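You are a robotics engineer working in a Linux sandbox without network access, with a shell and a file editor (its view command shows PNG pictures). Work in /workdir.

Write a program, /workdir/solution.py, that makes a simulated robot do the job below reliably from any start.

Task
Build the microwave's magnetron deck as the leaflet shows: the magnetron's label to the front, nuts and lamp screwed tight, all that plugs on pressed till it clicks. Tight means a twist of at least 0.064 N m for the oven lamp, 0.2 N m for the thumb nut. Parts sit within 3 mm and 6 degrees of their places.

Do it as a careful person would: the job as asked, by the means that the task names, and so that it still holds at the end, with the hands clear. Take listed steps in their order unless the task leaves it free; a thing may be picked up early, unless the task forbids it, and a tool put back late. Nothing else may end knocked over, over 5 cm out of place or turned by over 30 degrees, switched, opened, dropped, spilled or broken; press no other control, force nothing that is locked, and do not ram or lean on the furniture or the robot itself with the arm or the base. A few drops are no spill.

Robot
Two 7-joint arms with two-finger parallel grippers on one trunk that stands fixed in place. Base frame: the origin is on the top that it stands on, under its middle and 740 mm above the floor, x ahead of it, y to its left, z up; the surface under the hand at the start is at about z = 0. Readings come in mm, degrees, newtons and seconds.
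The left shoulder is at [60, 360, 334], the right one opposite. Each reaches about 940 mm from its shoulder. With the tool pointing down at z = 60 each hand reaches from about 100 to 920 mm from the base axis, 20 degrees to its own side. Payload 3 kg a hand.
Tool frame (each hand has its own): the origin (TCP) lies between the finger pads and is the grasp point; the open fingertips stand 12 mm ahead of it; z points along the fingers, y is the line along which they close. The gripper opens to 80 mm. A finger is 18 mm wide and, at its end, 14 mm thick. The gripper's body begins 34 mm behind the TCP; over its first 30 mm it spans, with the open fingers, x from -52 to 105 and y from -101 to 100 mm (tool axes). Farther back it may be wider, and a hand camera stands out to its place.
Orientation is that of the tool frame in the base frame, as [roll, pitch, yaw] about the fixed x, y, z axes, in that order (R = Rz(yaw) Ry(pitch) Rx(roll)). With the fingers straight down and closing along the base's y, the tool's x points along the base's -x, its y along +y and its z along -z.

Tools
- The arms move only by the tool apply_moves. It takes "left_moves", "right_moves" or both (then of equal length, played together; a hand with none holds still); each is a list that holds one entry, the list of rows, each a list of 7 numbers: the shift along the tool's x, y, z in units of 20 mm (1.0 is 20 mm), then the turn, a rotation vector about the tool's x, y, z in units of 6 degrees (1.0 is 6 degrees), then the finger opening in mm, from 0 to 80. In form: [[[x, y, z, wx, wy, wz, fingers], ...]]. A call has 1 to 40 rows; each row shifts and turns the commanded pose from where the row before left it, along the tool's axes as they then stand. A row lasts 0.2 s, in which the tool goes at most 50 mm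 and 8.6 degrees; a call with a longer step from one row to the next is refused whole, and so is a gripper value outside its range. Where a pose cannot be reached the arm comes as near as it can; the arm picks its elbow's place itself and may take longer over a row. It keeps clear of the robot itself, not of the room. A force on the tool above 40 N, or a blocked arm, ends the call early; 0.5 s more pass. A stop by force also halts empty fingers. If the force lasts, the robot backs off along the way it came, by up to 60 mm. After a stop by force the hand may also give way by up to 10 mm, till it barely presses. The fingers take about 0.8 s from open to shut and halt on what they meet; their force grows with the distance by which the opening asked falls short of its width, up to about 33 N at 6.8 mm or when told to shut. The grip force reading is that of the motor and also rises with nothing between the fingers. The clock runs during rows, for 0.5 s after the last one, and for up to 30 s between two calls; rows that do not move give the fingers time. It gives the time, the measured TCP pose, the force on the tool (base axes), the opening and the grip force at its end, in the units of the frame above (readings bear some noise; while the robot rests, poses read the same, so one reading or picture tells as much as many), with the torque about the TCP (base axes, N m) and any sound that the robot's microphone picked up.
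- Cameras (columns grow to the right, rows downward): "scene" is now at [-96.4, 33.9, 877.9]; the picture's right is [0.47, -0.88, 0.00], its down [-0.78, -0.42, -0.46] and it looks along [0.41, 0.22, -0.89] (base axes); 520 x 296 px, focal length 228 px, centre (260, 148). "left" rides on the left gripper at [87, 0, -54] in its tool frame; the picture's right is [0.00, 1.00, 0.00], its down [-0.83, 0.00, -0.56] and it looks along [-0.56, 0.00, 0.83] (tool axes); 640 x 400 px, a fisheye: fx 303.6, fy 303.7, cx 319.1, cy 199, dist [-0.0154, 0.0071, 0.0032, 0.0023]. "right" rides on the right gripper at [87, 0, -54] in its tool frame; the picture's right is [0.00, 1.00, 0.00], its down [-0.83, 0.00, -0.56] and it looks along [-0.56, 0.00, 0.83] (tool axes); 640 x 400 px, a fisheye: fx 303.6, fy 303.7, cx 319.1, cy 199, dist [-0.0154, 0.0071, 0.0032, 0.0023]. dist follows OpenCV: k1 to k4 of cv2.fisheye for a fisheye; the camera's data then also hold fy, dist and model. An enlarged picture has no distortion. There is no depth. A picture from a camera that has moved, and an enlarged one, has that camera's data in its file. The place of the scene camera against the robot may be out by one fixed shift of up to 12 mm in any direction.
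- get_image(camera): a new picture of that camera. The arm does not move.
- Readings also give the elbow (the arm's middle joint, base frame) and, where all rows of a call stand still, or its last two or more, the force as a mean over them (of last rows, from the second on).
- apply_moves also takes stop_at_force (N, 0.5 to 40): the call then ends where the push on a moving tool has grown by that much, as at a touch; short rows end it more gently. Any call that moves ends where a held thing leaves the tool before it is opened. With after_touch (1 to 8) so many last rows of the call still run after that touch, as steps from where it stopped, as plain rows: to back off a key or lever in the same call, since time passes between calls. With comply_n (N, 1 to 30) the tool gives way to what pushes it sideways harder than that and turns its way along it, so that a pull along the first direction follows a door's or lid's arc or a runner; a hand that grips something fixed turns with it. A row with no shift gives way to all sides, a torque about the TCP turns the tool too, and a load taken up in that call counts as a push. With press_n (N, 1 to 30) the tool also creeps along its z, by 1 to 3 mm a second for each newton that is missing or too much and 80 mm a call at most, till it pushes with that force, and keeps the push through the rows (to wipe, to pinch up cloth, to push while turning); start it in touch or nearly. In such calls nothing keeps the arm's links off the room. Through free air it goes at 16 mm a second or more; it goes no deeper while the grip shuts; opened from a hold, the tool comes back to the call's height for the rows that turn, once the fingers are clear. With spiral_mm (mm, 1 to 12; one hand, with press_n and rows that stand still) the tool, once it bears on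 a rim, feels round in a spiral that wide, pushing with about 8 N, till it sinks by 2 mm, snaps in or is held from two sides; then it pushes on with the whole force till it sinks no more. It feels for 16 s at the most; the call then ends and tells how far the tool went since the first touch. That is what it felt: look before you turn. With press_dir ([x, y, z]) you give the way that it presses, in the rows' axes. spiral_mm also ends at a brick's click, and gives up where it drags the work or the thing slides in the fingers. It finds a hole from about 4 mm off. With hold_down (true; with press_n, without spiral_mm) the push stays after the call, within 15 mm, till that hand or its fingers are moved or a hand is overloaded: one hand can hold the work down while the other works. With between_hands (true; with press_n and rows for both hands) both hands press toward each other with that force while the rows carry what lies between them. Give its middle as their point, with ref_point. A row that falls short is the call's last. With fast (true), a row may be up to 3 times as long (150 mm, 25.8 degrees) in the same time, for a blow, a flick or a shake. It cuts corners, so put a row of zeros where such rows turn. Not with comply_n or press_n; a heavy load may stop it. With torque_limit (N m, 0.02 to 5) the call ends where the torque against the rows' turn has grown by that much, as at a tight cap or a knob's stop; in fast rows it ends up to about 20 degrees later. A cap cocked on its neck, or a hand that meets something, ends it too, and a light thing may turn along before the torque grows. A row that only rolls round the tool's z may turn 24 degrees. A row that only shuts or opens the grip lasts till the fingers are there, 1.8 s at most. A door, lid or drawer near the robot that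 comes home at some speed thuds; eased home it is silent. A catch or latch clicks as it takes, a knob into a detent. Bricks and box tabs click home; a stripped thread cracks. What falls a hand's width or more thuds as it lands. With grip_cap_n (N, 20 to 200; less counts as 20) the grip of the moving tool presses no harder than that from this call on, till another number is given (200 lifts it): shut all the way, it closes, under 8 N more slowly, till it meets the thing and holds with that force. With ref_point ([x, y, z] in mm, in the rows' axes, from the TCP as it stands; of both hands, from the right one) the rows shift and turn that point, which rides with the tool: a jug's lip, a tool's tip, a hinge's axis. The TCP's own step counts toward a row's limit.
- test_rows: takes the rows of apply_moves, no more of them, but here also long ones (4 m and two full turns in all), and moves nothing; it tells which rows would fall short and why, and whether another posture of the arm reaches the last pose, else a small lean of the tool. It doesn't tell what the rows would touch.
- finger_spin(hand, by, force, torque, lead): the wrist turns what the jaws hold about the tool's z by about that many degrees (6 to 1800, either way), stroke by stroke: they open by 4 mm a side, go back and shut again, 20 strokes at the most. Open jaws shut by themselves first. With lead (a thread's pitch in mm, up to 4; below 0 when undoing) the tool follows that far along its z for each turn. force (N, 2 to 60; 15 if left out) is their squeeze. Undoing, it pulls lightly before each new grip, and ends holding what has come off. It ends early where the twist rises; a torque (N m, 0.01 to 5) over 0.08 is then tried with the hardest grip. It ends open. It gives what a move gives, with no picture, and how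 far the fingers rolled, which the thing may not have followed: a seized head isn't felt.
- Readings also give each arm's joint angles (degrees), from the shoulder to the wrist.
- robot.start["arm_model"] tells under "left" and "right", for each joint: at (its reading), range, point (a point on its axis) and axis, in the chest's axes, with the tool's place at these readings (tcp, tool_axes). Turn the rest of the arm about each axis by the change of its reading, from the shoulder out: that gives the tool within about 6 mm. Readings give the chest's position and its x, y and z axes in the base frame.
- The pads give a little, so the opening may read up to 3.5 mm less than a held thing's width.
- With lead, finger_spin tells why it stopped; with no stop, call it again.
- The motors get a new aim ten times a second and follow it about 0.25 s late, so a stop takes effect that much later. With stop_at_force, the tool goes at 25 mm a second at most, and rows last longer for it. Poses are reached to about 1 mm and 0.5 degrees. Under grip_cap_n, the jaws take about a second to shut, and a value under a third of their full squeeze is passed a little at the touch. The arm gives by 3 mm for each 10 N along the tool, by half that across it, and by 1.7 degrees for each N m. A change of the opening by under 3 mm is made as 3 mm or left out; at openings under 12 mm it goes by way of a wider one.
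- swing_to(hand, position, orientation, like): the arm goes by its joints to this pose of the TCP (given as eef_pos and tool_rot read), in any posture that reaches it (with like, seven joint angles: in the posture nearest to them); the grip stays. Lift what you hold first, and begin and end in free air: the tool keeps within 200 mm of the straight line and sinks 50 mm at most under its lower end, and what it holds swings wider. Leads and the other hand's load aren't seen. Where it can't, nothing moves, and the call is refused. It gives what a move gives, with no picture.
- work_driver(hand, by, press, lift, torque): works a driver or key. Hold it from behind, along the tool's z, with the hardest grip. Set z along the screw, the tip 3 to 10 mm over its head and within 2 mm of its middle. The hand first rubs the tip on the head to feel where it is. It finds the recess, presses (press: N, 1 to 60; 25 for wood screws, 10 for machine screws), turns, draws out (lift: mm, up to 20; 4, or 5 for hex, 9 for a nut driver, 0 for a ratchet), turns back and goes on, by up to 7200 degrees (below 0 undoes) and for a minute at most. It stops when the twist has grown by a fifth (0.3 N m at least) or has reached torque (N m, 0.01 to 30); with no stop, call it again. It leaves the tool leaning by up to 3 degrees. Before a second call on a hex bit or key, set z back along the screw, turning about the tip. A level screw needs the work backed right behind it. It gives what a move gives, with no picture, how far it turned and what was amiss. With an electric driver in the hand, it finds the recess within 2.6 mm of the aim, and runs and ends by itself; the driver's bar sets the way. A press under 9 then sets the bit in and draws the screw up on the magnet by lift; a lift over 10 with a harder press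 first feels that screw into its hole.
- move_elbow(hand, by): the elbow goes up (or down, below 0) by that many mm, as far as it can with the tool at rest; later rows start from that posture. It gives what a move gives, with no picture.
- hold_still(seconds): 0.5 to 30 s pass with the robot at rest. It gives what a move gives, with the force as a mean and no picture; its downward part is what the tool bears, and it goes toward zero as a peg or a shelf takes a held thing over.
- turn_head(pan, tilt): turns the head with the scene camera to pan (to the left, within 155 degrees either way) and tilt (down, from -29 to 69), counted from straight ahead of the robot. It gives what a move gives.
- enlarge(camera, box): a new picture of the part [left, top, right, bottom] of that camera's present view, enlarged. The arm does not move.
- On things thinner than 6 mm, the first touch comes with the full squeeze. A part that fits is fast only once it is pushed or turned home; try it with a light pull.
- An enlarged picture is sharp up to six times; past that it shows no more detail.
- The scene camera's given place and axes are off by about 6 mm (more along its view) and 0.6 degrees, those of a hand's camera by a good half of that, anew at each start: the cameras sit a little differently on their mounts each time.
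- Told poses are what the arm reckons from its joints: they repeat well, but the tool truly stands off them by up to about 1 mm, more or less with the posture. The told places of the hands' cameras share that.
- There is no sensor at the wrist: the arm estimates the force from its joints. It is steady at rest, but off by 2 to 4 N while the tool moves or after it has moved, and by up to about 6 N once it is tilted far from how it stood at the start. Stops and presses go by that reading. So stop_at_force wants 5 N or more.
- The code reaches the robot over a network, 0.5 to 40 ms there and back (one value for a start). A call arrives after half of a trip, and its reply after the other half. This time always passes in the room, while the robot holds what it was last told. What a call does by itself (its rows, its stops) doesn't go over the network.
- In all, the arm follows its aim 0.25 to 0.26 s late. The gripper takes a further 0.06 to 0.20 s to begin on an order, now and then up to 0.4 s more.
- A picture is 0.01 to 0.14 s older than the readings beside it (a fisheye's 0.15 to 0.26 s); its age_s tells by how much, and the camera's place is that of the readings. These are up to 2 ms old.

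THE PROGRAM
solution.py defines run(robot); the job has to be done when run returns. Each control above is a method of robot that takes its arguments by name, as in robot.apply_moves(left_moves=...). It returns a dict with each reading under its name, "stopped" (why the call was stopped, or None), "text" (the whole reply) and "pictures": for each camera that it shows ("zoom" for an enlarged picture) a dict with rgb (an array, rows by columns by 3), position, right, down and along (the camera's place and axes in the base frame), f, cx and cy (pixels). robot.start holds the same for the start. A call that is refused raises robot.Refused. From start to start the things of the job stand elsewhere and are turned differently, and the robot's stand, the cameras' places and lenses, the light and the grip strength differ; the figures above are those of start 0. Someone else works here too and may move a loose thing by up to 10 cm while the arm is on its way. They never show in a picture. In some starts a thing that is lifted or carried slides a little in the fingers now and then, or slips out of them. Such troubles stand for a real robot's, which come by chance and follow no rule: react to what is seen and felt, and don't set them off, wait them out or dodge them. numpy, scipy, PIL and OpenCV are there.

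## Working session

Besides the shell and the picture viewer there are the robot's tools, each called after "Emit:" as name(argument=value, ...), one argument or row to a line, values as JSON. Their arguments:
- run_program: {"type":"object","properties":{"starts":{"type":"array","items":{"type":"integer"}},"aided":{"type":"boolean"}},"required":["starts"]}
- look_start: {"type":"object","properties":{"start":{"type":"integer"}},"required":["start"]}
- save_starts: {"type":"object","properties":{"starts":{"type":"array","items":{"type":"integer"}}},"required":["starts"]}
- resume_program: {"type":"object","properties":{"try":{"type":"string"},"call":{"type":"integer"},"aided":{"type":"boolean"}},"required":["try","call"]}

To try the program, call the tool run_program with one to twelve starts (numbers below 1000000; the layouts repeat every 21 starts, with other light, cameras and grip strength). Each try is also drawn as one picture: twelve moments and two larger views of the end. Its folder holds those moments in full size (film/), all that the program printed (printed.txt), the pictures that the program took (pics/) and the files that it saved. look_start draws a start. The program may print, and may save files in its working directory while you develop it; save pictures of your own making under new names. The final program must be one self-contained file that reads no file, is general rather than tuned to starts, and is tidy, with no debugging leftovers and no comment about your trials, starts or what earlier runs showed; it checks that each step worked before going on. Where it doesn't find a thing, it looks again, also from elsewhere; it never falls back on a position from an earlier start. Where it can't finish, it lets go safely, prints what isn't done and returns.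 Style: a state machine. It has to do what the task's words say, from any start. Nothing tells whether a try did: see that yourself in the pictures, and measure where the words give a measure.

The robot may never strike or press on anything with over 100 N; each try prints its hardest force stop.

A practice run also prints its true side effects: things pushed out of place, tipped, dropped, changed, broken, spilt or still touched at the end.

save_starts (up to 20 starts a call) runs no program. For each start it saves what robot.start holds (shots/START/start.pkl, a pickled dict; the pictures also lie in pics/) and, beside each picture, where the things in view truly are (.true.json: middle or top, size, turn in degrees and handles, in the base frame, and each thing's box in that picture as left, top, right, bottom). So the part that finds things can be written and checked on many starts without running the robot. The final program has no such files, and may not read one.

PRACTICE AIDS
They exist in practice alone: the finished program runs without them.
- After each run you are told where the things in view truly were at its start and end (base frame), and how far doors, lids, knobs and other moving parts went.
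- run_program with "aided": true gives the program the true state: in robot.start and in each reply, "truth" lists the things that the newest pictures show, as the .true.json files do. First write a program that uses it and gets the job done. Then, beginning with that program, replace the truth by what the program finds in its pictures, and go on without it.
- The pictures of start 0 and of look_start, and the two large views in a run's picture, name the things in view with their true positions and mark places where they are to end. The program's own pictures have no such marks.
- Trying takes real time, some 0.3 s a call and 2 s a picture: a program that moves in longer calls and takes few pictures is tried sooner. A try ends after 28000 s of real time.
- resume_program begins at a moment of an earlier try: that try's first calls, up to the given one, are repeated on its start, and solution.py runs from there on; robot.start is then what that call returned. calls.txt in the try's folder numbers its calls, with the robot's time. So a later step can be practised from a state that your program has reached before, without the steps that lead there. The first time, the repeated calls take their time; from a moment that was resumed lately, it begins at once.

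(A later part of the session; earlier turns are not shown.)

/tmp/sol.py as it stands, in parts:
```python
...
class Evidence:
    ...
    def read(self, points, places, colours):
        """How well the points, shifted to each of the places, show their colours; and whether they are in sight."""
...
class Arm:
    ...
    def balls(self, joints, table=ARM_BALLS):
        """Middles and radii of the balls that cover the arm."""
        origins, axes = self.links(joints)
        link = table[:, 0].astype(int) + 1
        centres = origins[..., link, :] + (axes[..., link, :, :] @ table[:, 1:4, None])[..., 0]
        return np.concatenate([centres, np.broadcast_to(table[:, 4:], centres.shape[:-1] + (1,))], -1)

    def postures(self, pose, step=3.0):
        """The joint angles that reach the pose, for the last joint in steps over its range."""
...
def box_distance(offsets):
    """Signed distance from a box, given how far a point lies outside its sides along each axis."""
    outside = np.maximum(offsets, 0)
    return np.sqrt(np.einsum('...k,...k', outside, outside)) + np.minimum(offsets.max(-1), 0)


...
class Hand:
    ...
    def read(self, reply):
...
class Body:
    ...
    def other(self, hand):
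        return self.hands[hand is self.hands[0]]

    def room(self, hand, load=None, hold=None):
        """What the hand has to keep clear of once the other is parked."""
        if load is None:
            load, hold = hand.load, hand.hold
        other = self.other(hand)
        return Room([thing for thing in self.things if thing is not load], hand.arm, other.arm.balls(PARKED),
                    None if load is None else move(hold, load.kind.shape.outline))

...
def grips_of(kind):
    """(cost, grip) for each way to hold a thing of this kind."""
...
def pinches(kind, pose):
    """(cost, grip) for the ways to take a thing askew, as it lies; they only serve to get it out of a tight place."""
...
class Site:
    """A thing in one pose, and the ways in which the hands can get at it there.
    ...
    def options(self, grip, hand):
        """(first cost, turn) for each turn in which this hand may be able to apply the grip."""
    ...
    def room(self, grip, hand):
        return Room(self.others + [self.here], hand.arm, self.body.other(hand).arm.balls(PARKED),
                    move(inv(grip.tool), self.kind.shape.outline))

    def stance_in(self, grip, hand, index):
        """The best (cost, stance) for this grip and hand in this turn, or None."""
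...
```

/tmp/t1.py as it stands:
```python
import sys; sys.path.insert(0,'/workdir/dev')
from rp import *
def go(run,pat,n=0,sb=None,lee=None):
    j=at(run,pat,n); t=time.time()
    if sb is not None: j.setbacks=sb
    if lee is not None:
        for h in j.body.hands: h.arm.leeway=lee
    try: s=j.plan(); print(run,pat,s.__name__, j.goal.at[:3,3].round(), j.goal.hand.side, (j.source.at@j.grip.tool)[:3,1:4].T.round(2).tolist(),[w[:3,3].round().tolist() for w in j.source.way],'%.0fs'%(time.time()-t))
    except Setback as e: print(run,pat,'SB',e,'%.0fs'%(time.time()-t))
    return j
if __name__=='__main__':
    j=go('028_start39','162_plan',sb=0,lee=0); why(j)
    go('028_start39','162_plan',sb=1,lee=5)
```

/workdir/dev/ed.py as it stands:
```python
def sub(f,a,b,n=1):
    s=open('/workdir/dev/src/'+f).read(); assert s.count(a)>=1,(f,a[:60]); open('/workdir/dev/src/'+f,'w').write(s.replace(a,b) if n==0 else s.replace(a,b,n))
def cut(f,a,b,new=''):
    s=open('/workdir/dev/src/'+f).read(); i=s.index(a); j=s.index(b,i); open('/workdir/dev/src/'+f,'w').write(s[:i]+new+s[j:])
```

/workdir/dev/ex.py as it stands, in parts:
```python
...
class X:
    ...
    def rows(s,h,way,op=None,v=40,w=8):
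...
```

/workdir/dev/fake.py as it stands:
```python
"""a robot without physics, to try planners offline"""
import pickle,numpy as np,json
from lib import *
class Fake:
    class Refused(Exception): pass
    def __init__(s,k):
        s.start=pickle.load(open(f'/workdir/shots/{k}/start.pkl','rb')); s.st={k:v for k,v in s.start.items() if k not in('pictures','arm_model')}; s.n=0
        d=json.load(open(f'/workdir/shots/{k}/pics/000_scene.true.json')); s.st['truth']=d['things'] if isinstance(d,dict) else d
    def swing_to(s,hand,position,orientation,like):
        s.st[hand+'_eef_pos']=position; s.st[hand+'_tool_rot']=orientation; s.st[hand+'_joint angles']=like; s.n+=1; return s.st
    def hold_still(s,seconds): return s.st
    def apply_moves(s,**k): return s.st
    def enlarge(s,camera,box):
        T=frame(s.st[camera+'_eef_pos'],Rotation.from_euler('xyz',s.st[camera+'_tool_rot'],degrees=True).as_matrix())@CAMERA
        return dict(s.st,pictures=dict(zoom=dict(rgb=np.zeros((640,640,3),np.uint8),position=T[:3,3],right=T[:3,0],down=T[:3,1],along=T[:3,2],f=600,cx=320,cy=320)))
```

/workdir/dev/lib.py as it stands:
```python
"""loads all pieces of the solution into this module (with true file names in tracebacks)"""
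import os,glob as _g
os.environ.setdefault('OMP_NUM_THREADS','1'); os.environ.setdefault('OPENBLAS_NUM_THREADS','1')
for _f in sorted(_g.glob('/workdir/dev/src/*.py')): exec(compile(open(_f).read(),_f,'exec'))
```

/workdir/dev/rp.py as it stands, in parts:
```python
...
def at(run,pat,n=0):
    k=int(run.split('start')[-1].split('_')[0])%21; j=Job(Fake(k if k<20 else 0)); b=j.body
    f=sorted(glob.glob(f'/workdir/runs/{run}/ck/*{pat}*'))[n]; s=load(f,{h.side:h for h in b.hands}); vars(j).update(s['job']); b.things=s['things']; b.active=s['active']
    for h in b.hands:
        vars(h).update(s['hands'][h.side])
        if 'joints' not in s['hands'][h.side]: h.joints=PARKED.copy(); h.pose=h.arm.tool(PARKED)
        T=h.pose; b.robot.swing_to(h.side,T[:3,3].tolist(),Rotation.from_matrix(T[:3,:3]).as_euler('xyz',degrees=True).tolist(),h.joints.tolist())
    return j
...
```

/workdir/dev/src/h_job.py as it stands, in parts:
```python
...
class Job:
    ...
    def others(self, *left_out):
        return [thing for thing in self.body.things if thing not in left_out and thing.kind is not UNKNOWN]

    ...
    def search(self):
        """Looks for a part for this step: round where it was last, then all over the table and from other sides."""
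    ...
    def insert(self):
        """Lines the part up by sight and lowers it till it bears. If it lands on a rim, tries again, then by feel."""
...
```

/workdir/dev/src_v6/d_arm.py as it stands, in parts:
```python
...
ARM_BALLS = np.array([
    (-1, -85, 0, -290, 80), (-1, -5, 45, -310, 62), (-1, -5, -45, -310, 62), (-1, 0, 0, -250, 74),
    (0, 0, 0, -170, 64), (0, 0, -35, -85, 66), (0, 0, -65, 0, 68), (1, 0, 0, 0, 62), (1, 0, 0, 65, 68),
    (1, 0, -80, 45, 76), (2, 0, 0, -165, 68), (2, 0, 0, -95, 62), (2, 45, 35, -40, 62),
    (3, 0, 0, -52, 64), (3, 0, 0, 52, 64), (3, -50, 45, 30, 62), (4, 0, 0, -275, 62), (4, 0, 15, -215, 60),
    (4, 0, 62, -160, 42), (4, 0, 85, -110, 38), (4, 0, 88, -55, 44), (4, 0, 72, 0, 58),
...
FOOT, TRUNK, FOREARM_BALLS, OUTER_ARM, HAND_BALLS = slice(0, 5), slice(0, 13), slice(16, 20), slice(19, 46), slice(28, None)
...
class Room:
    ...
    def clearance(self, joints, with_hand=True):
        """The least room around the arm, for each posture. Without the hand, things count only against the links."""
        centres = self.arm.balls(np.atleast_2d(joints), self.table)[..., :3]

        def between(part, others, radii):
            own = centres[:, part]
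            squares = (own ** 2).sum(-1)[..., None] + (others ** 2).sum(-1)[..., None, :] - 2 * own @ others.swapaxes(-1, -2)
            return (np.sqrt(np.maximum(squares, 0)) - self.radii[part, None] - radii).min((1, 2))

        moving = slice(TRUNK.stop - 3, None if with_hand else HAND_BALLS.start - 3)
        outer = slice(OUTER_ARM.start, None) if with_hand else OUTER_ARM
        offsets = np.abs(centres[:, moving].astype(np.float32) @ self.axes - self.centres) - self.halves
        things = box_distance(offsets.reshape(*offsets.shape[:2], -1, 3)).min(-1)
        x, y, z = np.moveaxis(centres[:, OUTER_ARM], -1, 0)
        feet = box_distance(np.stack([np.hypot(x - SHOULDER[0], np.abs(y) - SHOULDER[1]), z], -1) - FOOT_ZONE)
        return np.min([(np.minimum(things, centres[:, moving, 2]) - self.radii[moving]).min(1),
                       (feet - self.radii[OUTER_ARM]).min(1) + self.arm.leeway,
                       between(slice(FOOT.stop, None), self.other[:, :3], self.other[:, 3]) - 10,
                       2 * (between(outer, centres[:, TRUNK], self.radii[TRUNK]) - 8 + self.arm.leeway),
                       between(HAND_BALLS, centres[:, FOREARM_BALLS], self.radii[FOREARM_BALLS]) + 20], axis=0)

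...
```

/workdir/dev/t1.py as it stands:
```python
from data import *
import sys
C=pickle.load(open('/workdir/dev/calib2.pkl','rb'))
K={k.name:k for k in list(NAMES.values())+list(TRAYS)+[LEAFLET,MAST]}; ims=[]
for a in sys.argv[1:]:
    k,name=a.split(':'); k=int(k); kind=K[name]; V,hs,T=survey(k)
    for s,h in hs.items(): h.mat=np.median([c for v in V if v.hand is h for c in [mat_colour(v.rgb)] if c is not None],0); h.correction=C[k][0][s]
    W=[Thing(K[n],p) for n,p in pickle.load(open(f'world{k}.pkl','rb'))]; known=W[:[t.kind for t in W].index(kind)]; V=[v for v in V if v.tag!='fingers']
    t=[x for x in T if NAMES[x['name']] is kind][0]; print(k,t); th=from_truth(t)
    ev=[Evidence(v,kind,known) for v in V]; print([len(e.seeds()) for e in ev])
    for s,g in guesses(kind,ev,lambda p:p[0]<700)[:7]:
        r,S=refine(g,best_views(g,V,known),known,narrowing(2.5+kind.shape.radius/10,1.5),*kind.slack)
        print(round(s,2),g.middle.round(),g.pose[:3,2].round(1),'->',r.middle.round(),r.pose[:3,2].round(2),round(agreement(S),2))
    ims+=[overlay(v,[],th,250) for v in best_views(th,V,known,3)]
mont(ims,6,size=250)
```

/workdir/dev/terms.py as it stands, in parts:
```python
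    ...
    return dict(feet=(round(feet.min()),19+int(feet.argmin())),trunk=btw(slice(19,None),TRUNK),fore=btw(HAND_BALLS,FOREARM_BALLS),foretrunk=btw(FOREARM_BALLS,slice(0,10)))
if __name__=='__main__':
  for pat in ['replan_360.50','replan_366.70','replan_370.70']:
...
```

```bash
cd /workdir/dev; sed -n 1,162p src/d_arm.py; sed -n 210,244p src/d_arm.py
```

```text
# ---------------------------------------------------------------------------
# The arms: kinematics and bulk
# ---------------------------------------------------------------------------

UPPER_ARM, ELBOW, FOREARM, WRIST, REACH = 316.0, 82.5, 384.0, 88.0, 207.0
LINKS = ((0, 0, 0), (0, -90, 0), (0, 90, UPPER_ARM), (ELBOW, 90, 0), (-ELBOW, -90, FOREARM), (0, 90, 0),
         (WRIST, 90, REACH))
JOINT_ZEROS = np.array([0, 0, 0, 0, 0, 180.0, 0])
JOINT_SENSES = {'left': np.array([-1, 1, -1, -1, -1, -1, -1]), 'right': np.array([1, 1, 1, -1, 1, -1, 1])}
SHOULDER = np.array([60.0, 360.0, 334.0])
FOOT_ZONE = (100, 143)  # Radius and height of the space round each arm's foot that the robot keeps its hands out of.
HALF_TURN = np.diag([-1.0, -1.0, 1.0])
TWISTS = {degrees: turn(X, degrees)[:3, :3] for degrees in (-90, 0, 90)}

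# Balls that cover the arm: link (-1 is the foot, 6 the tool), middle in that link's frame, radius.
ARM_BALLS = np.array([
    (-1, -85, 0, -290, 80), (-1, -5, 45, -310, 62), (-1, -5, -45, -310, 62), (-1, 0, 0, -250, 74),
    (0, 0, 0, -170, 64), (0, 0, -35, -85, 66), (0, 0, -65, 0, 68), (1, 0, 0, 0, 62), (1, 0, 0, 65, 68),
    (1, 0, -80, 45, 76), (2, 0, 0, -165, 68), (2, 0, 0, -95, 62), (2, 45, 35, -40, 62),
    (3, 0, 0, -52, 64), (3, 0, 0, 52, 64), (3, -50, 45, 30, 62), (4, 0, 0, -275, 62), (4, 0, 15, -215, 60),
    (4, 0, 62, -160, 42), (4, 0, 85, -110, 38), (4, 0, 88, -55, 44), (4, 0, 72, 0, 58),
    (5, 0, 0, -5, 54), (5, 88, 28, 0, 56), (5, 88, -25, 0, 54), (6, 0, 0, -130, 49), (6, 0, 70, -122, 30),
    (6, 0, -70, -122, 30), (6, 93, 0, -64, 24), (6, 52, 0, -86, 20), (6, -38, 0, -60, 28),
    *[(6, 0, y, z, 32) for y in (-80, -40, 0, 40, 80) for z in (-55, -86)],
    *[(6, 0, y, -8, 23) for y in (-48, -24, 0, 24, 48)]], float)
FOOT, TRUNK, FOREARM_BALLS, OUTER_ARM, HAND_BALLS = slice(0, 5), slice(0, 13), slice(16, 20), slice(19, 46), slice(28, None)


def about_z(radians):
    cosine, sine = np.cos(radians), np.sin(radians)
    axes = np.zeros(np.shape(radians) + (3, 3))
    axes[..., 0, 0], axes[..., 0, 1], axes[..., 1, 0], axes[..., 1, 1], axes[..., 2, 2] = cosine, -sine, sine, cosine, 1
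    return axes


class Arm:
    """Joint angles are in degrees, as the robot reads them.

    `shunned` holds postures that did not work out; `leeway` is how much nearer to the robot itself the arm may be planned.
    """

    def __init__(self, side, limits):
        self.shoulder = SHOULDER * [1, 1 if side == 'left' else -1, 1]
        self.senses = JOINT_SENSES[side]
        self.low, self.high = np.array(limits, float).T
        self.shunned, self.leeway = [], 0.0

    def links(self, joints):
        """Origins and axes of the foot and the seven links; the last is the tool."""
        joints = np.radians(np.asarray(joints, float) * self.senses + JOINT_ZEROS)
        origins = [np.broadcast_to(self.shoulder, joints.shape[:-1] + (3,))]
        axes = [np.broadcast_to(np.eye(3), joints.shape[:-1] + (3, 3))]
        for index, (sideways, degrees, along) in enumerate(LINKS):
            turned = axes[-1] @ TWISTS[degrees] @ about_z(joints[..., index])
            origins.append(origins[-1] + axes[-1][..., 0] * sideways + turned[..., 2] * along)
            axes.append(turned)
        axes[-1] = axes[-1] @ HALF_TURN
        return np.stack(origins, -2), np.stack(axes, -3)

    def tool(self, joints):
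        origins, axes = self.links(joints)
        return frame(origins[-1], axes[-1])

    def balls(self, joints, table=ARM_BALLS):
        """Middles and radii of the balls that cover the arm."""
        origins, axes = self.links(joints)
        link = table[:, 0].astype(int) + 1
        centres = origins[..., link, :] + (axes[..., link, :, :] @ table[:, 1:4, None])[..., 0]
        return np.concatenate([centres, np.broadcast_to(table[:, 4:], centres.shape[:-1] + (1,))], -1)

    def postures(self, pose, step=3.0):
        """The joint angles that reach the pose, for the last joint in steps over its range."""
        last = np.radians(np.arange(self.low[6], self.high[6], step) * self.senses[6])
        sixth_axes = pose[:3, :3] @ HALF_TURN @ about_z(-last) @ TWISTS[-90]
        wrist = pose[:3, 3] - self.shoulder - REACH * pose[:3, 2] - WRIST * sixth_axes[..., 0]
        upper, lower = np.hypot(UPPER_ARM, ELBOW), np.hypot(FOREARM, ELBOW)
        found = []
        with np.errstate(invalid='ignore'):
            fourth = (np.arccos((upper ** 2 + lower ** 2 - (wrist ** 2).sum(-1)) / (2 * upper * lower))
                      + np.arctan2(UPPER_ARM, ELBOW) + np.arctan2(FOREARM, ELBOW) - 2 * np.pi)
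            across = ELBOW - ELBOW * np.cos(fourth) - UPPER_ARM * np.sin(fourth)
            along = ELBOW * np.sin(fourth) - UPPER_ARM * np.cos(fourth) - FOREARM
            back = -np.einsum('nji,nj->ni', sixth_axes, wrist)
            lean = np.arcsin(back[:, 2] / across)
            for fifth in (lean, np.pi - lean):
                sixth = np.arctan2(along, across * np.cos(fifth)) - np.arctan2(back[:, 1], back[:, 0])
                outer = TWISTS[90] @ about_z(fourth) @ TWISTS[-90] @ about_z(fifth) @ TWISTS[90] @ about_z(sixth)
                inner = sixth_axes @ outer.swapaxes(1, 2)
                for sign in BOTH:
                    found.append(np.column_stack([np.arctan2(sign * inner[:, 1, 2], sign * inner[:, 0, 2]),
                                                  sign * np.arccos(np.clip(inner[:, 2, 2], -1, 1)),
                                                  np.arctan2(sign * inner[:, 2, 1], -sign * inner[:, 2, 0]),
                                                  fourth, fifth, sixth, last]))
            middle = (self.low + self.high) / 2
            joints = ((np.degrees(np.vstack(found)) - JOINT_ZEROS) * self.senses - middle + 180) % 360 - 180 + middle
            return joints[self.margin(joints) > 3]

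    def margin(self, joints):
        return np.minimum(joints - self.low, self.high - joints).min(-1)

    def strain(self, joints):
        """How awkward a posture is: near a joint's end, stretched out, wrung, or like one that was not reached."""
        room = np.minimum(joints - self.low, self.high - joints)
        return (4 * np.exp(-room / 7).sum(-1) + 4 * np.exp((28 - joints[..., 3]) / 10)
                + ((joints[..., [0, 2, 4]] / [110, 130, 90]) ** 2).sum(-1)
                + sum(6 * np.exp(-((joints - posture) ** 2).sum(-1) / 40 ** 2) for posture in self.shunned))

    def nearest(self, pose, joints):
        """The posture for this pose that follows on from `joints`, or None."""
        found = self.postures(pose, 1.5)
        if not len(found):
            return None
        return found[np.argmin(((found - joints) ** 2).sum(1) + 30 * self.strain(found))]


CAMERA = frame((87, 0, -54), np.column_stack([Y, np.cross(unit((-0.5612, 0, 0.8277)), Y), unit((-0.5612, 0, 0.8277))]))
TIP = 12.25


@cache
def gripper_parts(opening):
    """The fingers, the body and the camera: each as its pose in the tool's frame and its boxes' low and high corners."""
    fingers = []
    for half, inner, outer, back, front in ((7.2, 0, 14.4, 0, TIP), (9, 0, 14.4, -5.5, 10.5), (9.3, 8.4, 19, -11, -5.5),
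                                            (10, 11, 22.6, -17, -11), (10.5, 12.5, 26, -34, -17)):
        fingers += [((-half, opening / 2 + inner, back), (half, opening / 2 + outer, front)),
                    ((-half, -opening / 2 - outer, back), (half, -opening / 2 - inner, front))]
    body = [((-20.5, -102, -150), (20.5, 102, -34)), ((-53, -17, -80), (-20, 17, -42)), ((20, -7, -104), (82, 7, -66)),
            ((-45, -32, -160), (45, 32, -106))]
    camera = [((-13.3, -13.3, -24.7), (13.3, 13.3, 1.9))]
    return [(pose, np.array(boxes, float)) for pose, boxes in ((np.eye(4), fingers), (np.eye(4), body), (CAMERA, camera))]


@cache
def gripper_corners(opening):
    ends = list(itertools.product((False, True), repeat=3))
    return [move(pose, np.where(ends, boxes[:, :1], boxes[:, 1:]).reshape(-1, 3)) for pose, boxes in gripper_parts(opening)]


@cache
def fingers_at(opening):
    solids = []
    outline = [(x * side, z) for side in BOTH for x, z in ((8.8, -5.5), (8.8, 9.3), (6.3, 11.8))]
    for side in BOTH:
        for colour, inner, outer in (('black', 0, 9.5), ('metal', 9.5, 14.35)):
            solids.append(Solid([(x, side * (opening / 2 + y), z) for x, z in outline for y in (inner, outer)], colour))
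        sections = ((8.8, 8.4, 16, -5.5), (10.5, 18.5, 26, -23), (10.5, 12.5, 26, -34))
        solids.append(Solid([(x * k, side * (opening / 2 + y), z) for x, *ys, z in sections for y in ys for k in BOTH],
                            weight=0))
    return Kind('fingers', Shape(solids + [box(40, 202, (-105, -34), weight=0)], 0.7))


# ---------------------------------------------------------------------------
# What stands in the way
# ---------------------------------------------------------------------------

def box_distance(offsets):
    """Signed distance from a box, given how far a point lies outside its sides along each axis."""
    outside = np.maximum(offsets, 0)
    return np.sqrt(np.einsum('...k,...k', outside, outside)) + np.minimum(offsets.max(-1), 0)


        room = self.clearance(near)
        return near[(room > min(room[0] + 8, margin + 5)) & (self.arm.margin(near) > 3)][:18]

    def route(self, start, end, margin, random, passed):
        """Postures by way of which the arm gets from start to end, or None. It has lately come through `passed`."""
        if self.passes(start, end, margin):
            return [end]
        raised = np.array([0, -25, 0, 130, 0, 75, 0])
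        for spread, kept in ((20, margin), (45, margin), (45, margin * 0.7), (70, margin * 0.4)):
            stops = start + (end - start) * random.uniform(-0.1, 1.1, (400, 1))
            stops += (raised - stops) * [0, 1, 1, 1, 1, 1, 0] * random.uniform(0, spread / 60, (400, 1))
            stops += random.normal(0, spread, (400, 7)) * random.uniform(0.1, 0.8, (400, 1))
            stops = stops[self.arm.margin(stops) > 6]
            stops = np.vstack([start, end, *passed, *self.exits(start, kept, random), *self.exits(end, kept, random),
                               stops[self.clearance(stops) > kept + 5][:110]])
            lengths = np.linalg.norm((stops[:, None] - stops) * [1.5, 1.5, 1.2, 1.2, 0.8, 0.8, 0.4], axis=2) + 15
            lengths[0, 1] = lengths[1, 0] = np.inf
            proven = set()
            for _ in range(400):
                before = dijkstra(lengths, indices=1, return_predecessors=True)[1]
                if before[0] < 0:
                    break
                way = [0]
                while way[-1] != 1:
                    way.append(before[way[-1]])
                for a, b in itertools.pairwise(way):
                    if (a, b) not in proven and not self.passes(stops[a], stops[b], kept):
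                        lengths[a, b] = lengths[b, a] = np.inf
                        break
                    proven.add((a, b))
                else:
                    return list(stops[way[1:]])
        return None
```

```bash
cd /workdir/dev; awk '/^study 13/{p=1} p' ../runs/029_start51/log.txt | grep -v '^recover\|next to' | cut -c1-200 | sed -n 91,125p; cat > /tmp/t6.py <<'E'
import sys; sys.path.insert(0,'/workdir/dev')
from rp import *
def terms(room,joints):
    self=room; centres=self.arm.balls(np.atleast_2d(joints),self.table)[...,:3]
    def between(part, others, radii):
        own=centres[:,part]; sq=(own**2).sum(-1)[...,None]+(others**2).sum(-1)[...,None,:]-2*own@others.swapaxes(-1,-2)
        return (np.sqrt(np.maximum(sq,0))-self.radii[part,None]-radii).min((1,2))
    moving=slice(TRUNK.stop-3,HAND_BALLS.start-3)
    off=np.abs(centres[:,moving].astype(np.float32)@self.axes-self.centres)-self.halves; th=box_distance(off.reshape(*off.shape[:2],-1,3)).min(-1)
    x,y,z=np.moveaxis(centres[:,OUTER_ARM],-1,0); feet=box_distance(np.stack([np.hypot(x-60,np.abs(y)-360),z],-1)-FOOT_ZONE)
    return np.array([(np.minimum(th,centres[:,moving,2])-self.radii[moving]).min(1),(feet-self.radii[OUTER_ARM]).min(1),between(slice(FOOT.stop,None),self.other[:,:3],self.other[:,3])-10,2*(between(OUTER_ARM,centres[:,TRUNK],self.radii[TRUNK])-8),between(HAND_BALLS,centres[:,FOREARM_BALLS],self.radii[FOREARM_BALLS])+20]).T
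def ana(j):
    b=j.body; src=Site(b,j.part,j.part.pose,20,SLANT)
    for name,gs in (('std',grips_of(j.part.kind)),('pinch',pinches(j.part.kind,src.poses[0]))):
        for h in b.hands:
            h.arm.shunned=[]; h.arm.leeway=0; rows=[]
            for c,g in gs:
                for _,i in src.options(g,h):
                    if src.fit(g,i):
                        P=h.arm.postures(src.poses[i]@g.tool,6)
                        if len(P):
                            T=terms(src.room(g,h),P); k=T.min(1).argmax(); rows.append((T[k].min(),T[k].round(),P[k].round(),(src.poses[i]@g.tool)[:3,1:3].T.round(1).tolist(),g.lean,g,i))
            rows.sort(key=lambda r:-r[0]); print(name,h.side,len(rows))
            for r in rows[:40:10]: print('   ',*r[1:5],bool(src.stance_in(r[5],h,r[6])))
if __name__=='__main__':
    ana(at('029_start51','plan_2641'))
E
python3 /tmp/t6.py
```

```text
  TRUE [ 90. 230.  14.] yaw -11.0 tilt 90 mine [ 0.1 -1.4  0.6] yaw 169
plan 13 relay t=2997.30 real 5380 cpu 373
  plan 46.1 left lean -39 width 39.10255616383296 direct False open 53 53 way 2 2
pick 13 relay t=2997.30 real 5387 cpu 380
  REFUSED swing_to swing_to was refused: it found no way there; nothing moved [ -39.   50.   93.  171.  -48.   78. -140.] from [ -28.   14.   90.  151.  -20.   83. -123.] [ 91. 218. 108.] [192. 163. 1
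  [v179]  part 0.54 share 1.00 [-0.8  1.6  0.7] [1.9 0.3]
  [v180]  part 0.67 share 0.88 [ 0.1  1.3 -0.5] [1.4 0.4]
  gripped 29.3 of 39.1 [0.6 0.4]
  TRUE [ 90. 230.  14.] yaw -11.0 tilt 90 mine [-0.7  1.5  0.8] yaw 169
  at [ 91.  221.3  28.4] [-0.7  4.  -1.5]
SETBACK the fingers missed the relay
study 13 relay t=3042.40 real 5431 cpu 383
  [v181]  [v182]  study 0.68 [11.9 28.1] [ 84. 242.  13.] [ 0. -1. -0.]
  TRUE [ 85. 241.  14.] yaw 17.0 tilt 90 mine [-1.5  0.7 -0.1] yaw -163
plan 13 relay t=3057.80 real 5453 cpu 388
  at [125.  160.9 144.3] [ 1.3  1.4 -3.9]
SETBACK there is no way to bring the relay to its seat
study 13 relay t=3057.80 real 5454 cpu 390
  [v183]  [v184]  study 0.69 [0.4 1.4] [ 83. 241.  14.] [-0.   -1.   -0.02]
  TRUE [ 85. 241.  14.] yaw 17.0 tilt 90 mine [-1.6  0.4  0.3] yaw -163
plan 13 relay t=3072.70 real 5476 cpu 395
  plan 32.1 left lean 58 width 30 direct True open 44 44 way 2 3
pick 13 relay t=3072.70 real 5476 cpu 395
  REFUSED swing_to swing_to was refused: it found no way there; nothing moved [ 142.  -80. -102.  167.  -72.   97. -125.] from [ 101.  -56.  -50.  167.  -42.   84. -118.] [ 94. 198.  76.] [215. 186. 2
  [v185]  part 0.73 share 1.00 [0.9 0.6 0.2] [1.1 0.1]
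  TRUE [ 85. 241.  14.] yaw 17.0 tilt 90 mine [-0.7  0.9  0.4] yaw -163
  at [ 93.9 198.1  75.5] [ 1.4  2.5 -0.5]
SETBACK left hand would fall short: row 1, 2 (row 1: the arm would meet the robot's body; short by 15.0 mm and 0.0 degrees; no clear posture reaches the last pose from here; it does with the tool turn
study 13 relay t=3084.60 real 5490 cpu 396
  [v186]  [v187]  study 0.75 [1.4 1.3] [ 84. 241.  14.] [ 0. -1. -0.]
  TRUE [ 85. 241.  14.] yaw 17.0 tilt 90 mine [-1.1 -0.4 -0.1] yaw -163
plan 13 relay t=3100.20 real 5513 cpu 401
  at [ 99.4 159.6 238.4] [ 0.4  2.7 -2.3]
SETBACK there is no way to bring the relay to its seat
study 13 relay t=3100.20 real 5515 cpu 403
std left 34
    [ 39.  20. 266.  10. 165.] [ -13.   49.   69.  170.  -75.   69. -143.] [[-1.0, 0.2, 0.0], [0.1, 0.5, -0.8]] 58 True
    [ 41.   4. 243.  -6. 173.] [-124.  -36. -138.  160.  122.  -29.   55.] [[-1.0, 0.2, 0.0], [0.1, 0.4, -0.9]] 68 False
    [ 45. -12. 286. -14. 184.] [ 93.  21.  12. 167. 128.  -4.  55.] [[-1.0, 0.2, 0.0], [0.0, 0.2, -1.0]] 80 False
    [ 81. -22. 272. -20. 206.] [  59.   16.    6.  168. -158.    4.  -59.] [[-1.0, 0.2, 0.0], [-0.0, 0.0, -1.0]] 90 False
std right 34
    [ 33.  15.  -6. 446. 190.] [  91.   40.   -7.  109. -155.    1. -197.] [[-1.0, 0.2, 0.0], [0.1, 0.5, -0.8]] 58 False
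    [ 23.   2.  -6. 381. 192.] [-160.  -71. -117.  121. -111.   47.   73.] [[-1.0, 0.2, 0.0], [0.1, 0.4, -0.9]] 68 False
    [  2. -12.  -9. 405. 208.] [ 84.  37.   2. 124. -12.   9.  19.] [[-1.0, 0.2, 0.0], [0.0, 0.2, -1.0]] 80 False
    [-13. -22. -26. 466. 201.] [-69. -39. 158. 117.  29.  29. -11.] [[-1.0, 0.2, 0.0], [-0.0, 0.0, -1.0]] 90 False
pinch left 105
    [ 30.   7. 318.  13. 204.] [ 56.  18.   6. 165.  16.  47.   1.] [[0.7, 0.7, 0.0], [-0.5, 0.5, -0.6]] 51 True
    [ 32.  -0. 207.  13. 187.] [ 100.   33.  -31.  154. -144.  -25.  -41.] [[-1.0, -0.3, -0.0], [-0.1, 0.4, -0.9]] -24 False
    [ 45.  -2. 265.  -6. 188.] [  77.   32.  -23.  157. -136.  -23.  -35.] [[-0.7, -0.7, -0.0], [-0.3, 0.3, -0.9]] -24 False
    [ 76. -12. 301. -10. 196.] [-133.  -23. -141.  167.  129.   -8.   91.] [[-0.7, -0.7, -0.0], [-0.2, 0.2, -1.0]] -13 False
pinch right 105
    [ 18.  -3.  -6. 509. 189.] [ 85.  41.  13. 118.  78. -10. -77.] [[-1.0, -0.0, -0.0], [-0.0, 0.4, -0.9]] -24 False
    [ 72.  -1.  -6. 485. 202.] [  73.   38.   16.  121.   52.   11. -101.] [[-0.7, -0.7, -0.0], [-0.3, 0.3, -0.9]] -24 False
    [ 29.   2.  -6. 510. 207.] [-148.  -57. -128.  118.   81.    7.   25.] [[0.7, 0.7, 0.0], [-0.5, 0.5, -0.6]] 51 False
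    [  8. -11.  -6. 487. 193.] [103.  37. -14. 119.  50.  23. -89.] [[-0.7, -0.7, -0.0], [-0.2, 0.2, -1.0]] -13 False
```

```bash
cd /workdir/dev; cat > /tmp/e6.py <<'E'
import sys; sys.path.insert(0,'/workdir/dev')
from ed import *
sub('d_arm.py','''between(slice(FOOT.stop, None), self.other[:, :3], self.other[:, 3]) - 10,''','''between(slice(FOOT.stop, None), self.other[BEYOND_ZONE, :3], self.other[BEYOND_ZONE, 3]) - 10,''')
sub('d_arm.py','''

def about_z''','''BEYOND_ZONE = np.r_[0, 4:len(ARM_BALLS)]


def about_z''')
E
python3 /tmp/e6.py; sed -i 's/self.other\[:,:3\],self.other\[:,3\]/self.other[BEYOND_ZONE,:3],self.other[BEYOND_ZONE,3]/' /tmp/t6.py; awk '/^study 12/{p=1} /^study 13/{p=0} p' ../runs/029_start35/log.txt | grep -v '^recover\|next to\|TRUE\|^study\|\] *study\|^plan' | cut -c1-250 | head -70; cat > /tmp/t7.py <<'E'
import sys; sys.path.insert(0,'/tmp')
from t6 import *; from t1 import go
ana(at('029_start51','plan_2641')); go('029_start51','plan_2641')
f=re.search(r'plan 12 wheel t=(\S+)',open('/workdir/runs/029_start35/log.txt').read())[1]
ana(at('029_start35','plan_'+f)); go('029_start35','plan_'+f)
E
python3 /tmp/t7.py
```

```text
  plan 9.6 left lean -32 width 55 direct True open 69 69 way 3 2
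pick 12 wheel t=2174.80 real 4205 cpu 290
  at [109.4 109.1 212.2] [ 1.1 -0.6  1.6]
SETBACK there is no free way for the arm
  plan 11.9 left lean 51 width 55 direct True open 69 69 way 2 2
pick 12 wheel t=2209.80 real 4280 cpu 318
  at [171.6 174.5 204.5] [ 0.7 -0.3  3.1]
SETBACK there is no free way for the arm
  plan 13.5 left lean -32 width 55 direct True open 69 69 way 4 2
pick 12 wheel t=2234.50 real 4332 cpu 339
  REFUSED swing_to swing_to was refused: it found no way there; nothing moved [ -23.   86.   91.  167.  -62.  105. -124.] from [ -18.   67.   78.  154.  -24.  105. -118.] [ 48. 183. 134.] [ 49. 215. 181.]
  [v143]  part 0.73 share 1.00 [-0.4 -0.2  0.1] [0.4 0. ]
  at [ 49.2 182.2 134.2] [0.7 0.1 1.1]
SETBACK left hand would fall short: row 2, 3, 4, 5 (row 2: the arm would meet the robot's body; short by 8.0 mm and 0.0 degrees; another posture of the arm reaches the last pose)
  plan 18.8 left lean -32 width 55 direct True open 69 69 way 3 2
pick 12 wheel t=2279.50 real 4425 cpu 361
  at [104.7 139.1 229.9] [ 0.5 -2.4  1.6]
SETBACK there is no free way for the arm
  plan 21.1 left lean -32 width 55 direct True open 69 69 way 3 2
pick 12 wheel t=2315.10 real 4503 cpu 391
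  REFUSED swing_to swing_to was refused: it found no way there; nothing moved [ -23.   91.   85.  171.  -72.  113. -132.] from [ -20.   67.   99.  159.  -70.  116. -150.] [ 53. 209. 109.] [189. 139. 162.]
  at [ 79.3 198.1 111. ] [ 2.6 -2.6  2.2]
SETBACK the arm did not get there: None
  REFUSED swing_to swing_to was refused: it found no way there; nothing moved [  24.  -14.   64.  155.   -4.   80. -124.] from [ -24.   29.   98.  166.  -28.   70. -142.] [121. 146. 177.] [ 76. 184. 114.]
  plan 30.4 left lean 51 width 55.15484088562587 direct False open 69 69 way 2 2
pick 12 wheel t=2352.60 real 4597 cpu 436
  at [ 91.1 167.7 243.1] [ 1.7 -1.8  2.7]
SETBACK there is no free way for the arm
  plan 23.1 left lean -32 width 55 direct True open 69 69 way 2 2
pick 12 wheel t=2396.20 real 4653 cpu 458
  REFUSED swing_to swing_to was refused: it found no way there; nothing moved [ -21.   62.   90.  168.  -50.   92. -133.] from [ -24.   32.   96.  165.  -31.   71. -139.] [ 51. 219. 123.] [ 76. 184. 114.]
  REFUSED swing_to swing_to was refused: it found no way there; nothing moved [ -17.   95.   84.  171.  -71.  114. -125.] from [ -25.   40.  102.  170.  -36.   77. -148.] [ 24. 215. 112.] [ 51. 219. 124.]
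  at [ 40.7 224.7 124.4] [ 2.1 -1.3  3.3]
SETBACK the arm did not get there: None
  plan 27.0 left lean -39 width 55 direct True open 69 69 way 3 2
pick 12 wheel t=2443.80 real 4724 cpu 486
  at [110.7 109.1 212.9] [3.  0.5 3.3]
SETBACK there is no free way for the arm
  plan 37.9 left lean 51 width 55.67860562906748 direct False open 70 70 way 7 2
pick 12 wheel t=2477.10 real 4853 cpu 575
  at [171.2 174.7 204.5] [ 1.4 -1.7  2. ]
SETBACK there is no free way for the arm
  plan 25.1 left lean -32 width 55 direct True open 69 69 way 3 2
pick 12 wheel t=2513.50 real 4907 cpu 599
  at [171.9 174.5 203.8] [ 1.6 -0.8  3.4]
SETBACK there is no free way for the arm
  plan 30.0 left lean -32 width 55 direct True open 69 69 way 2 2
pick 12 wheel t=2544.70 real 4960 cpu 623
  REFUSED swing_to swing_to was refused: it found no way there; nothing moved [ -28.   85.   87.  171.  -72.  110. -140.] from [ -21.   60.   84.  157.  -44.  102. -118.] [ 83. 203. 107.] [110. 205. 133.]
  [v160]  part 0.71 share 1.00 [-0.3 -0.5  0.2] [0.7 0.1]
  at [ 86.6 207.5 107.2] [2.9 0.1 2.1]
SETBACK left hand would fall short: row 1, 2, 3 (row 1: the arm would meet the robot's body; short by 29.0 mm and 2.0 degrees; no clear posture reaches the last pose from here; it does with the tool turned by [-3.0, -12.0, -8.0] degrees about the bas
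  at [170.6 174.6 204. ] [-0.4 -1.9  2.7]
SETBACK there is no way to bring the wheel to its seat
  plan 29.8 left lean -32 width 55 direct True open 69 69 way 4 2
pick 12 wheel t=2620.70 real 5073 cpu 674
  REFUSED swing_to swing_to was refused: it found no way there; nothing moved [ -23.   76.  111.  167.  -69.  125. -128.] from [ -18.   44.   97.  151.  -60.  106. -139.] [163. 163. 199.] [218. 114. 182.]
  REFUSED swing_to swing_to was refused: it found no way there; nothing moved [  -9.   95.  100.  170.  -57.  119. -131.] from [ -33.   58.  120.  169.  -63.  107. -135.] [ 22. 215. 172.] [163. 163. 199.]
  [v165]  part 0.83 share 0.70 [-0.3  0.1  0.1] [0.3 0. ]
  at [ 22.1 214.9 172.4] [ 3.  -2.   2.1]
SETBACK left hand would fall short: row 2, 3, 4, 5, 6 (row 2: the arm would meet the robot's body; short by 19.0 mm and 0.0 degrees; another posture of the arm reaches the last pose)
  plan 36.9 left lean -39 width 55 direct True open 69 69 way 4 2
pick 12 wheel t=2687.20 real 5171 cpu 714
  [v168]  part 0.00 share 0.00
  [v169]  part 0.71 share 1.00 [-0.2  0.3 -0. ] [0.3 0.1]
  gripped 54.5 of 55.0 [0.5 0.2]
carry 12 wheel t=2738.80 real 5235 cpu 726
  [v170]  in hand 0.43 (0.43, next 0.14) [-0.3  0.   0.2] [-0.3  0.1  0.1]  base 0.60 0.60 w136 [ 0.1 -1.  -0.7] [-0.02  0.07 -0.02]
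insert 12 wheel t=2760.50 real 5274 cpu 730
  [v171]  in hand 0.44 (0.44, next 0.15) [-0.2  0.  -0.1] [-0.1 -0.1 -0.2]  base 0.56 0.56 w256 [-0.1 -0.9 -0.7] [-0.02  0.1  -0.05]Traceback (most recent call last):
  File "/tmp/t7.py", line 2, in <module>
    from t6 import *; from t1 import go
                      ^^^^^^^^^^^^^^^^^
  File "/workdir/dev/t1.py", line 15, in <module>
    mont(ims,6,size=250)
    ~~~~^^^^^^^^^^^^^^^^
  File "/workdir/dev/mont.py", line 9, in mont
    H=max(i.shape[0] for i in ims); W=max(i.shape[1] for i in ims)
ValueError: max() iterable argument is empty
```

```bash
cd /workdir/dev; cp /tmp/t1.py go.py; cp /tmp/t6.py ana.py; cat > /tmp/t7.py <<'E'
import sys; sys.path.insert(0,'/workdir/dev')
from ana import *; from go import go
ana(at('029_start51','plan_2641')); go('029_start51','plan_2641')
f=re.search(r'plan 12 wheel t=(\S+)',open('/workdir/runs/029_start35/log.txt').read())[1]
ana(at('029_start35','plan_'+f)); go('029_start35','plan_'+f)
E
python3 /tmp/t7.py; cat terms.py | head -40; grep -h "REFUSED swing_to" ../runs/02[3-9]*/log.txt | wc -l
```

```text
std left 34
    [ 39.  20. 266.  10. 165.] [ -13.   49.   69.  170.  -75.   69. -143.] [[-1.0, 0.2, 0.0], [0.1, 0.5, -0.8]] 58 True
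    [ 41.   4. 243.  -6. 173.] [-124.  -36. -138.  160.  122.  -29.   55.] [[-1.0, 0.2, 0.0], [0.1, 0.4, -0.9]] 68 False
    [ 45. -12. 286. -14. 184.] [ 93.  21.  12. 167. 128.  -4.  55.] [[-1.0, 0.2, 0.0], [0.0, 0.2, -1.0]] 80 False
    [ 81. -22. 272. -20. 206.] [  59.   16.    6.  168. -158.    4.  -59.] [[-1.0, 0.2, 0.0], [-0.0, 0.0, -1.0]] 90 False
std right 34
    [ 39.  20.  41. 394. 187.] [  46.   43.   35.  120. -125.   20.  109.] [[-1.0, 0.2, 0.0], [0.1, 0.5, -0.8]] 58 True
    [ 23.   2.  27. 366. 203.] [ 89.  39. -10. 121. -69.  -6.  73.] [[-1.0, 0.2, 0.0], [0.1, 0.4, -0.9]] 68 False
    [  2. -12.  11. 405. 208.] [ 84.  37.   2. 124. -12.   9.  19.] [[-1.0, 0.2, 0.0], [0.0, 0.2, -1.0]] 80 False
    [-13. -22. -26. 466. 201.] [-69. -39. 158. 117.  29.  29. -11.] [[-1.0, 0.2, 0.0], [-0.0, 0.0, -1.0]] 90 False
pinch left 105
    [ 30.   7. 318.  13. 204.] [ 56.  18.   6. 165.  16.  47.   1.] [[0.7, 0.7, 0.0], [-0.5, 0.5, -0.6]] 51 True
    [ 32.  -0. 207.  13. 187.] [ 100.   33.  -31.  154. -144.  -25.  -41.] [[-1.0, -0.3, -0.0], [-0.1, 0.4, -0.9]] -24 False
    [ 45.  -2. 265.  -6. 188.] [  77.   32.  -23.  157. -136.  -23.  -35.] [[-0.7, -0.7, -0.0], [-0.3, 0.3, -0.9]] -24 False
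    [ 76. -12. 301. -10. 196.] [-133.  -23. -141.  167.  129.   -8.   91.] [[-0.7, -0.7, -0.0], [-0.2, 0.2, -1.0]] -13 False
pinch right 105
    [ 30.   7.  40. 512. 195.] [ 95.  39. -16. 121. 109.  49.  31.] [[0.7, 0.7, 0.0], [-0.5, 0.5, -0.6]] 51 True
    [ 34.   0.  20. 368. 198.] [ 93.  39. -15. 120. -75.  -6.  85.] [[-1.0, 0.3, -0.0], [0.1, 0.4, -0.9]] -24 False
    [  7.  -2.  17. 368. 200.] [ 99.  40. -19. 123. -54.  -9.  67.] [[-1.0, 0.3, -0.0], [0.1, 0.4, -0.9]] -24 False
    [ 12.  -6.  39. 503. 207.] [-133.  -45. -148.  117.   68.   30.   37.] [[0.5, 0.9, 0.0], [-0.7, 0.4, -0.6]] 51 False
  plan 14.8 right lean 58 width 30 direct True open 44 44 way 2 2
029_start51 plan_2641 pick [322.  85.  25.] right [[-0.98, 0.2, 0.0], [0.1, 0.53, -0.84], [86.11, 215.47, 25.89]] [[0.0, -0.0, 50.0], [0.0, -0.0, 20.0]] 1s
std left 333
    [ 31.  21. 252.  27. 142.] [   0.   69.   70.  169.  -82.   88. -137.] [[-0.9, 0.5, 0.0], [0.3, 0.5, -0.8]] -32 True
    [ 35.  17. 259.  19. 144.] [   1.   68.   68.  169.  -84.   86. -137.] [[-0.9, 0.5, 0.0], [0.3, 0.5, -0.8]] -32 True
    [ 20.  10. 239.  12. 207.] [ 87.  13.   5. 168.  16.  44.   1.] [[1.0, 0.3, -0.0], [-0.2, 0.7, -0.7]] 45 True
    [ 12.   7. 225.  12. 173.] [-112.  -35. -143.  153.  145.  -26.   49.] [[-1.0, -0.0, 0.0], [-0.0, 0.4, -0.9]] -24 False
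std right 332
    [ 21.  20.  27. 394. 190.] [-137.  -49. -137.  121. -124.   23.   97.] [[-1.0, -0.0, 0.0], [-0.0, 0.5, -0.8]] -32 True
    [ 18.  15.  19. 388. 183.] [-133.  -48. -137.  121. -120.   32.  109.] [[-1.0, 0.3, 0.0], [0.1, 0.5, -0.8]] -32 True
    [ 20.  10.  24. 486. 210.] [ 92.  34.   1. 121. 157.  21.  13.] [[1.0, 0.3, -0.0], [-0.2, 0.7, -0.7]] 45 True
    [  7.   9.  24. 497. 191.] [-147.  -57. -129.  119.  146.   18.  -29.] [[0.9, 0.5, -0.0], [-0.4, 0.7, -0.5]] 58 True
pinch left 3133
    [ 22.  21. 312.  16. 177.] [ 36. -69. 120. 158.  60.  81. -59.] [[0.7, -0.7, -0.0], [0.5, 0.5, -0.6]] 51 True
    [ 25.  16. 315.  11. 178.] [ 36. -69. 121. 158.  61.  80. -59.] [[0.7, -0.7, -0.0], [0.5, 0.5, -0.6]] 51 True
    [ 25.  16. 281.  11. 199.] [148.  21. -24. 164.  -3.  47. -11.] [[0.7, -0.7, -0.0], [0.5, 0.6, -0.6]] 51 True
    [ 15.  10. 226.  20. 173.] [ 63.  37.  42. 154. 140. -28.  55.] [[-1.0, 0.0, 0.0], [-0.0, 0.4, -0.9]] -24 False
pinch right 3056
    [ 37.  12.  24. 418. 186.] [  87.   42.   -4.  107. -126.  -14.  109.] [[-1.0, -0.3, -0.0], [-0.1, 0.4, -0.9]] -24 True
    [ 34.  11.  25. 389. 195.] [  90.   41.   -9.  112. -102.  -15.   85.] [[-1.0, -0.3, 0.0], [-0.1, 0.4, -0.9]] -24 True
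    [ 22.  10.  24. 377. 200.] [-136.  -49. -138.  120. -104.   22.   79.] [[-1.0, 0.0, 0.0], [-0.0, 0.4, -0.9]] -24 True
    [ 20.  10.  25. 388. 193.] [  95.   42.  -15.  112. -100.  -18.   85.] [[-1.0, -0.3, 0.0], [-0.1, 0.4, -0.9]] -24 True
  plan 8.2 right lean -32 width 55 direct True open 69 69 way 2 2
029_start35 plan_2174.80 pick [286.  18.  64.] right [[-1.0, -0.0, 0.0], [-0.0, 0.53, -0.85], [25.72, 220.63, 21.8]] [[0.0, 0.0, 50.0], [0.0, 0.0, 20.0]] 8s
import sys; sys.path.insert(0,'/workdir/dev')
from rp import *
def terms(arm,q,table=ARM_BALLS):
    c=arm.balls(q,table); r=c[:,3]; c=c[:,:3]
    def btw(a,b):
        ia=np.arange(len(c))[a]; ib=np.arange(len(c))[b]
        d=np.linalg.norm(c[ia][:,None]-c[ib],axis=2)-r[ia][:,None]-r[ib]; k=np.unravel_index(d.argmin(),d.shape); return round(d.min()),int(ia[k[0]]),int(ib[k[1]])
    x,y,z=c[OUTER_ARM].T
    feet=box_distance(np.stack([np.hypot(x-60,np.abs(y)-360),z],-1)-FOOT_ZONE)-r[OUTER_ARM]
    return dict(feet=(round(feet.min()),19+int(feet.argmin())),trunk=btw(slice(19,None),TRUNK),fore=btw(HAND_BALLS,FOREARM_BALLS),foretrunk=btw(FOREARM_BALLS,slice(0,10)))
if __name__=='__main__':
  for pat in ['replan_360.50','replan_366.70','replan_370.70']:
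    j=at('025_start19',pat); h=j.hand; st=j.goal
    print(pat,h.joints.round(),terms(h.arm,h.joints)); q=h.joints
    for off in st.way[1:]:
        T=off@j.target@inv(h.hold); q=h.arm.nearest(T,q); print('  ',T[:3,3].round(),q.round(),terms(h.arm,q))
    print('  inner',st.inner.round(),terms(h.arm,st.inner))
92
```

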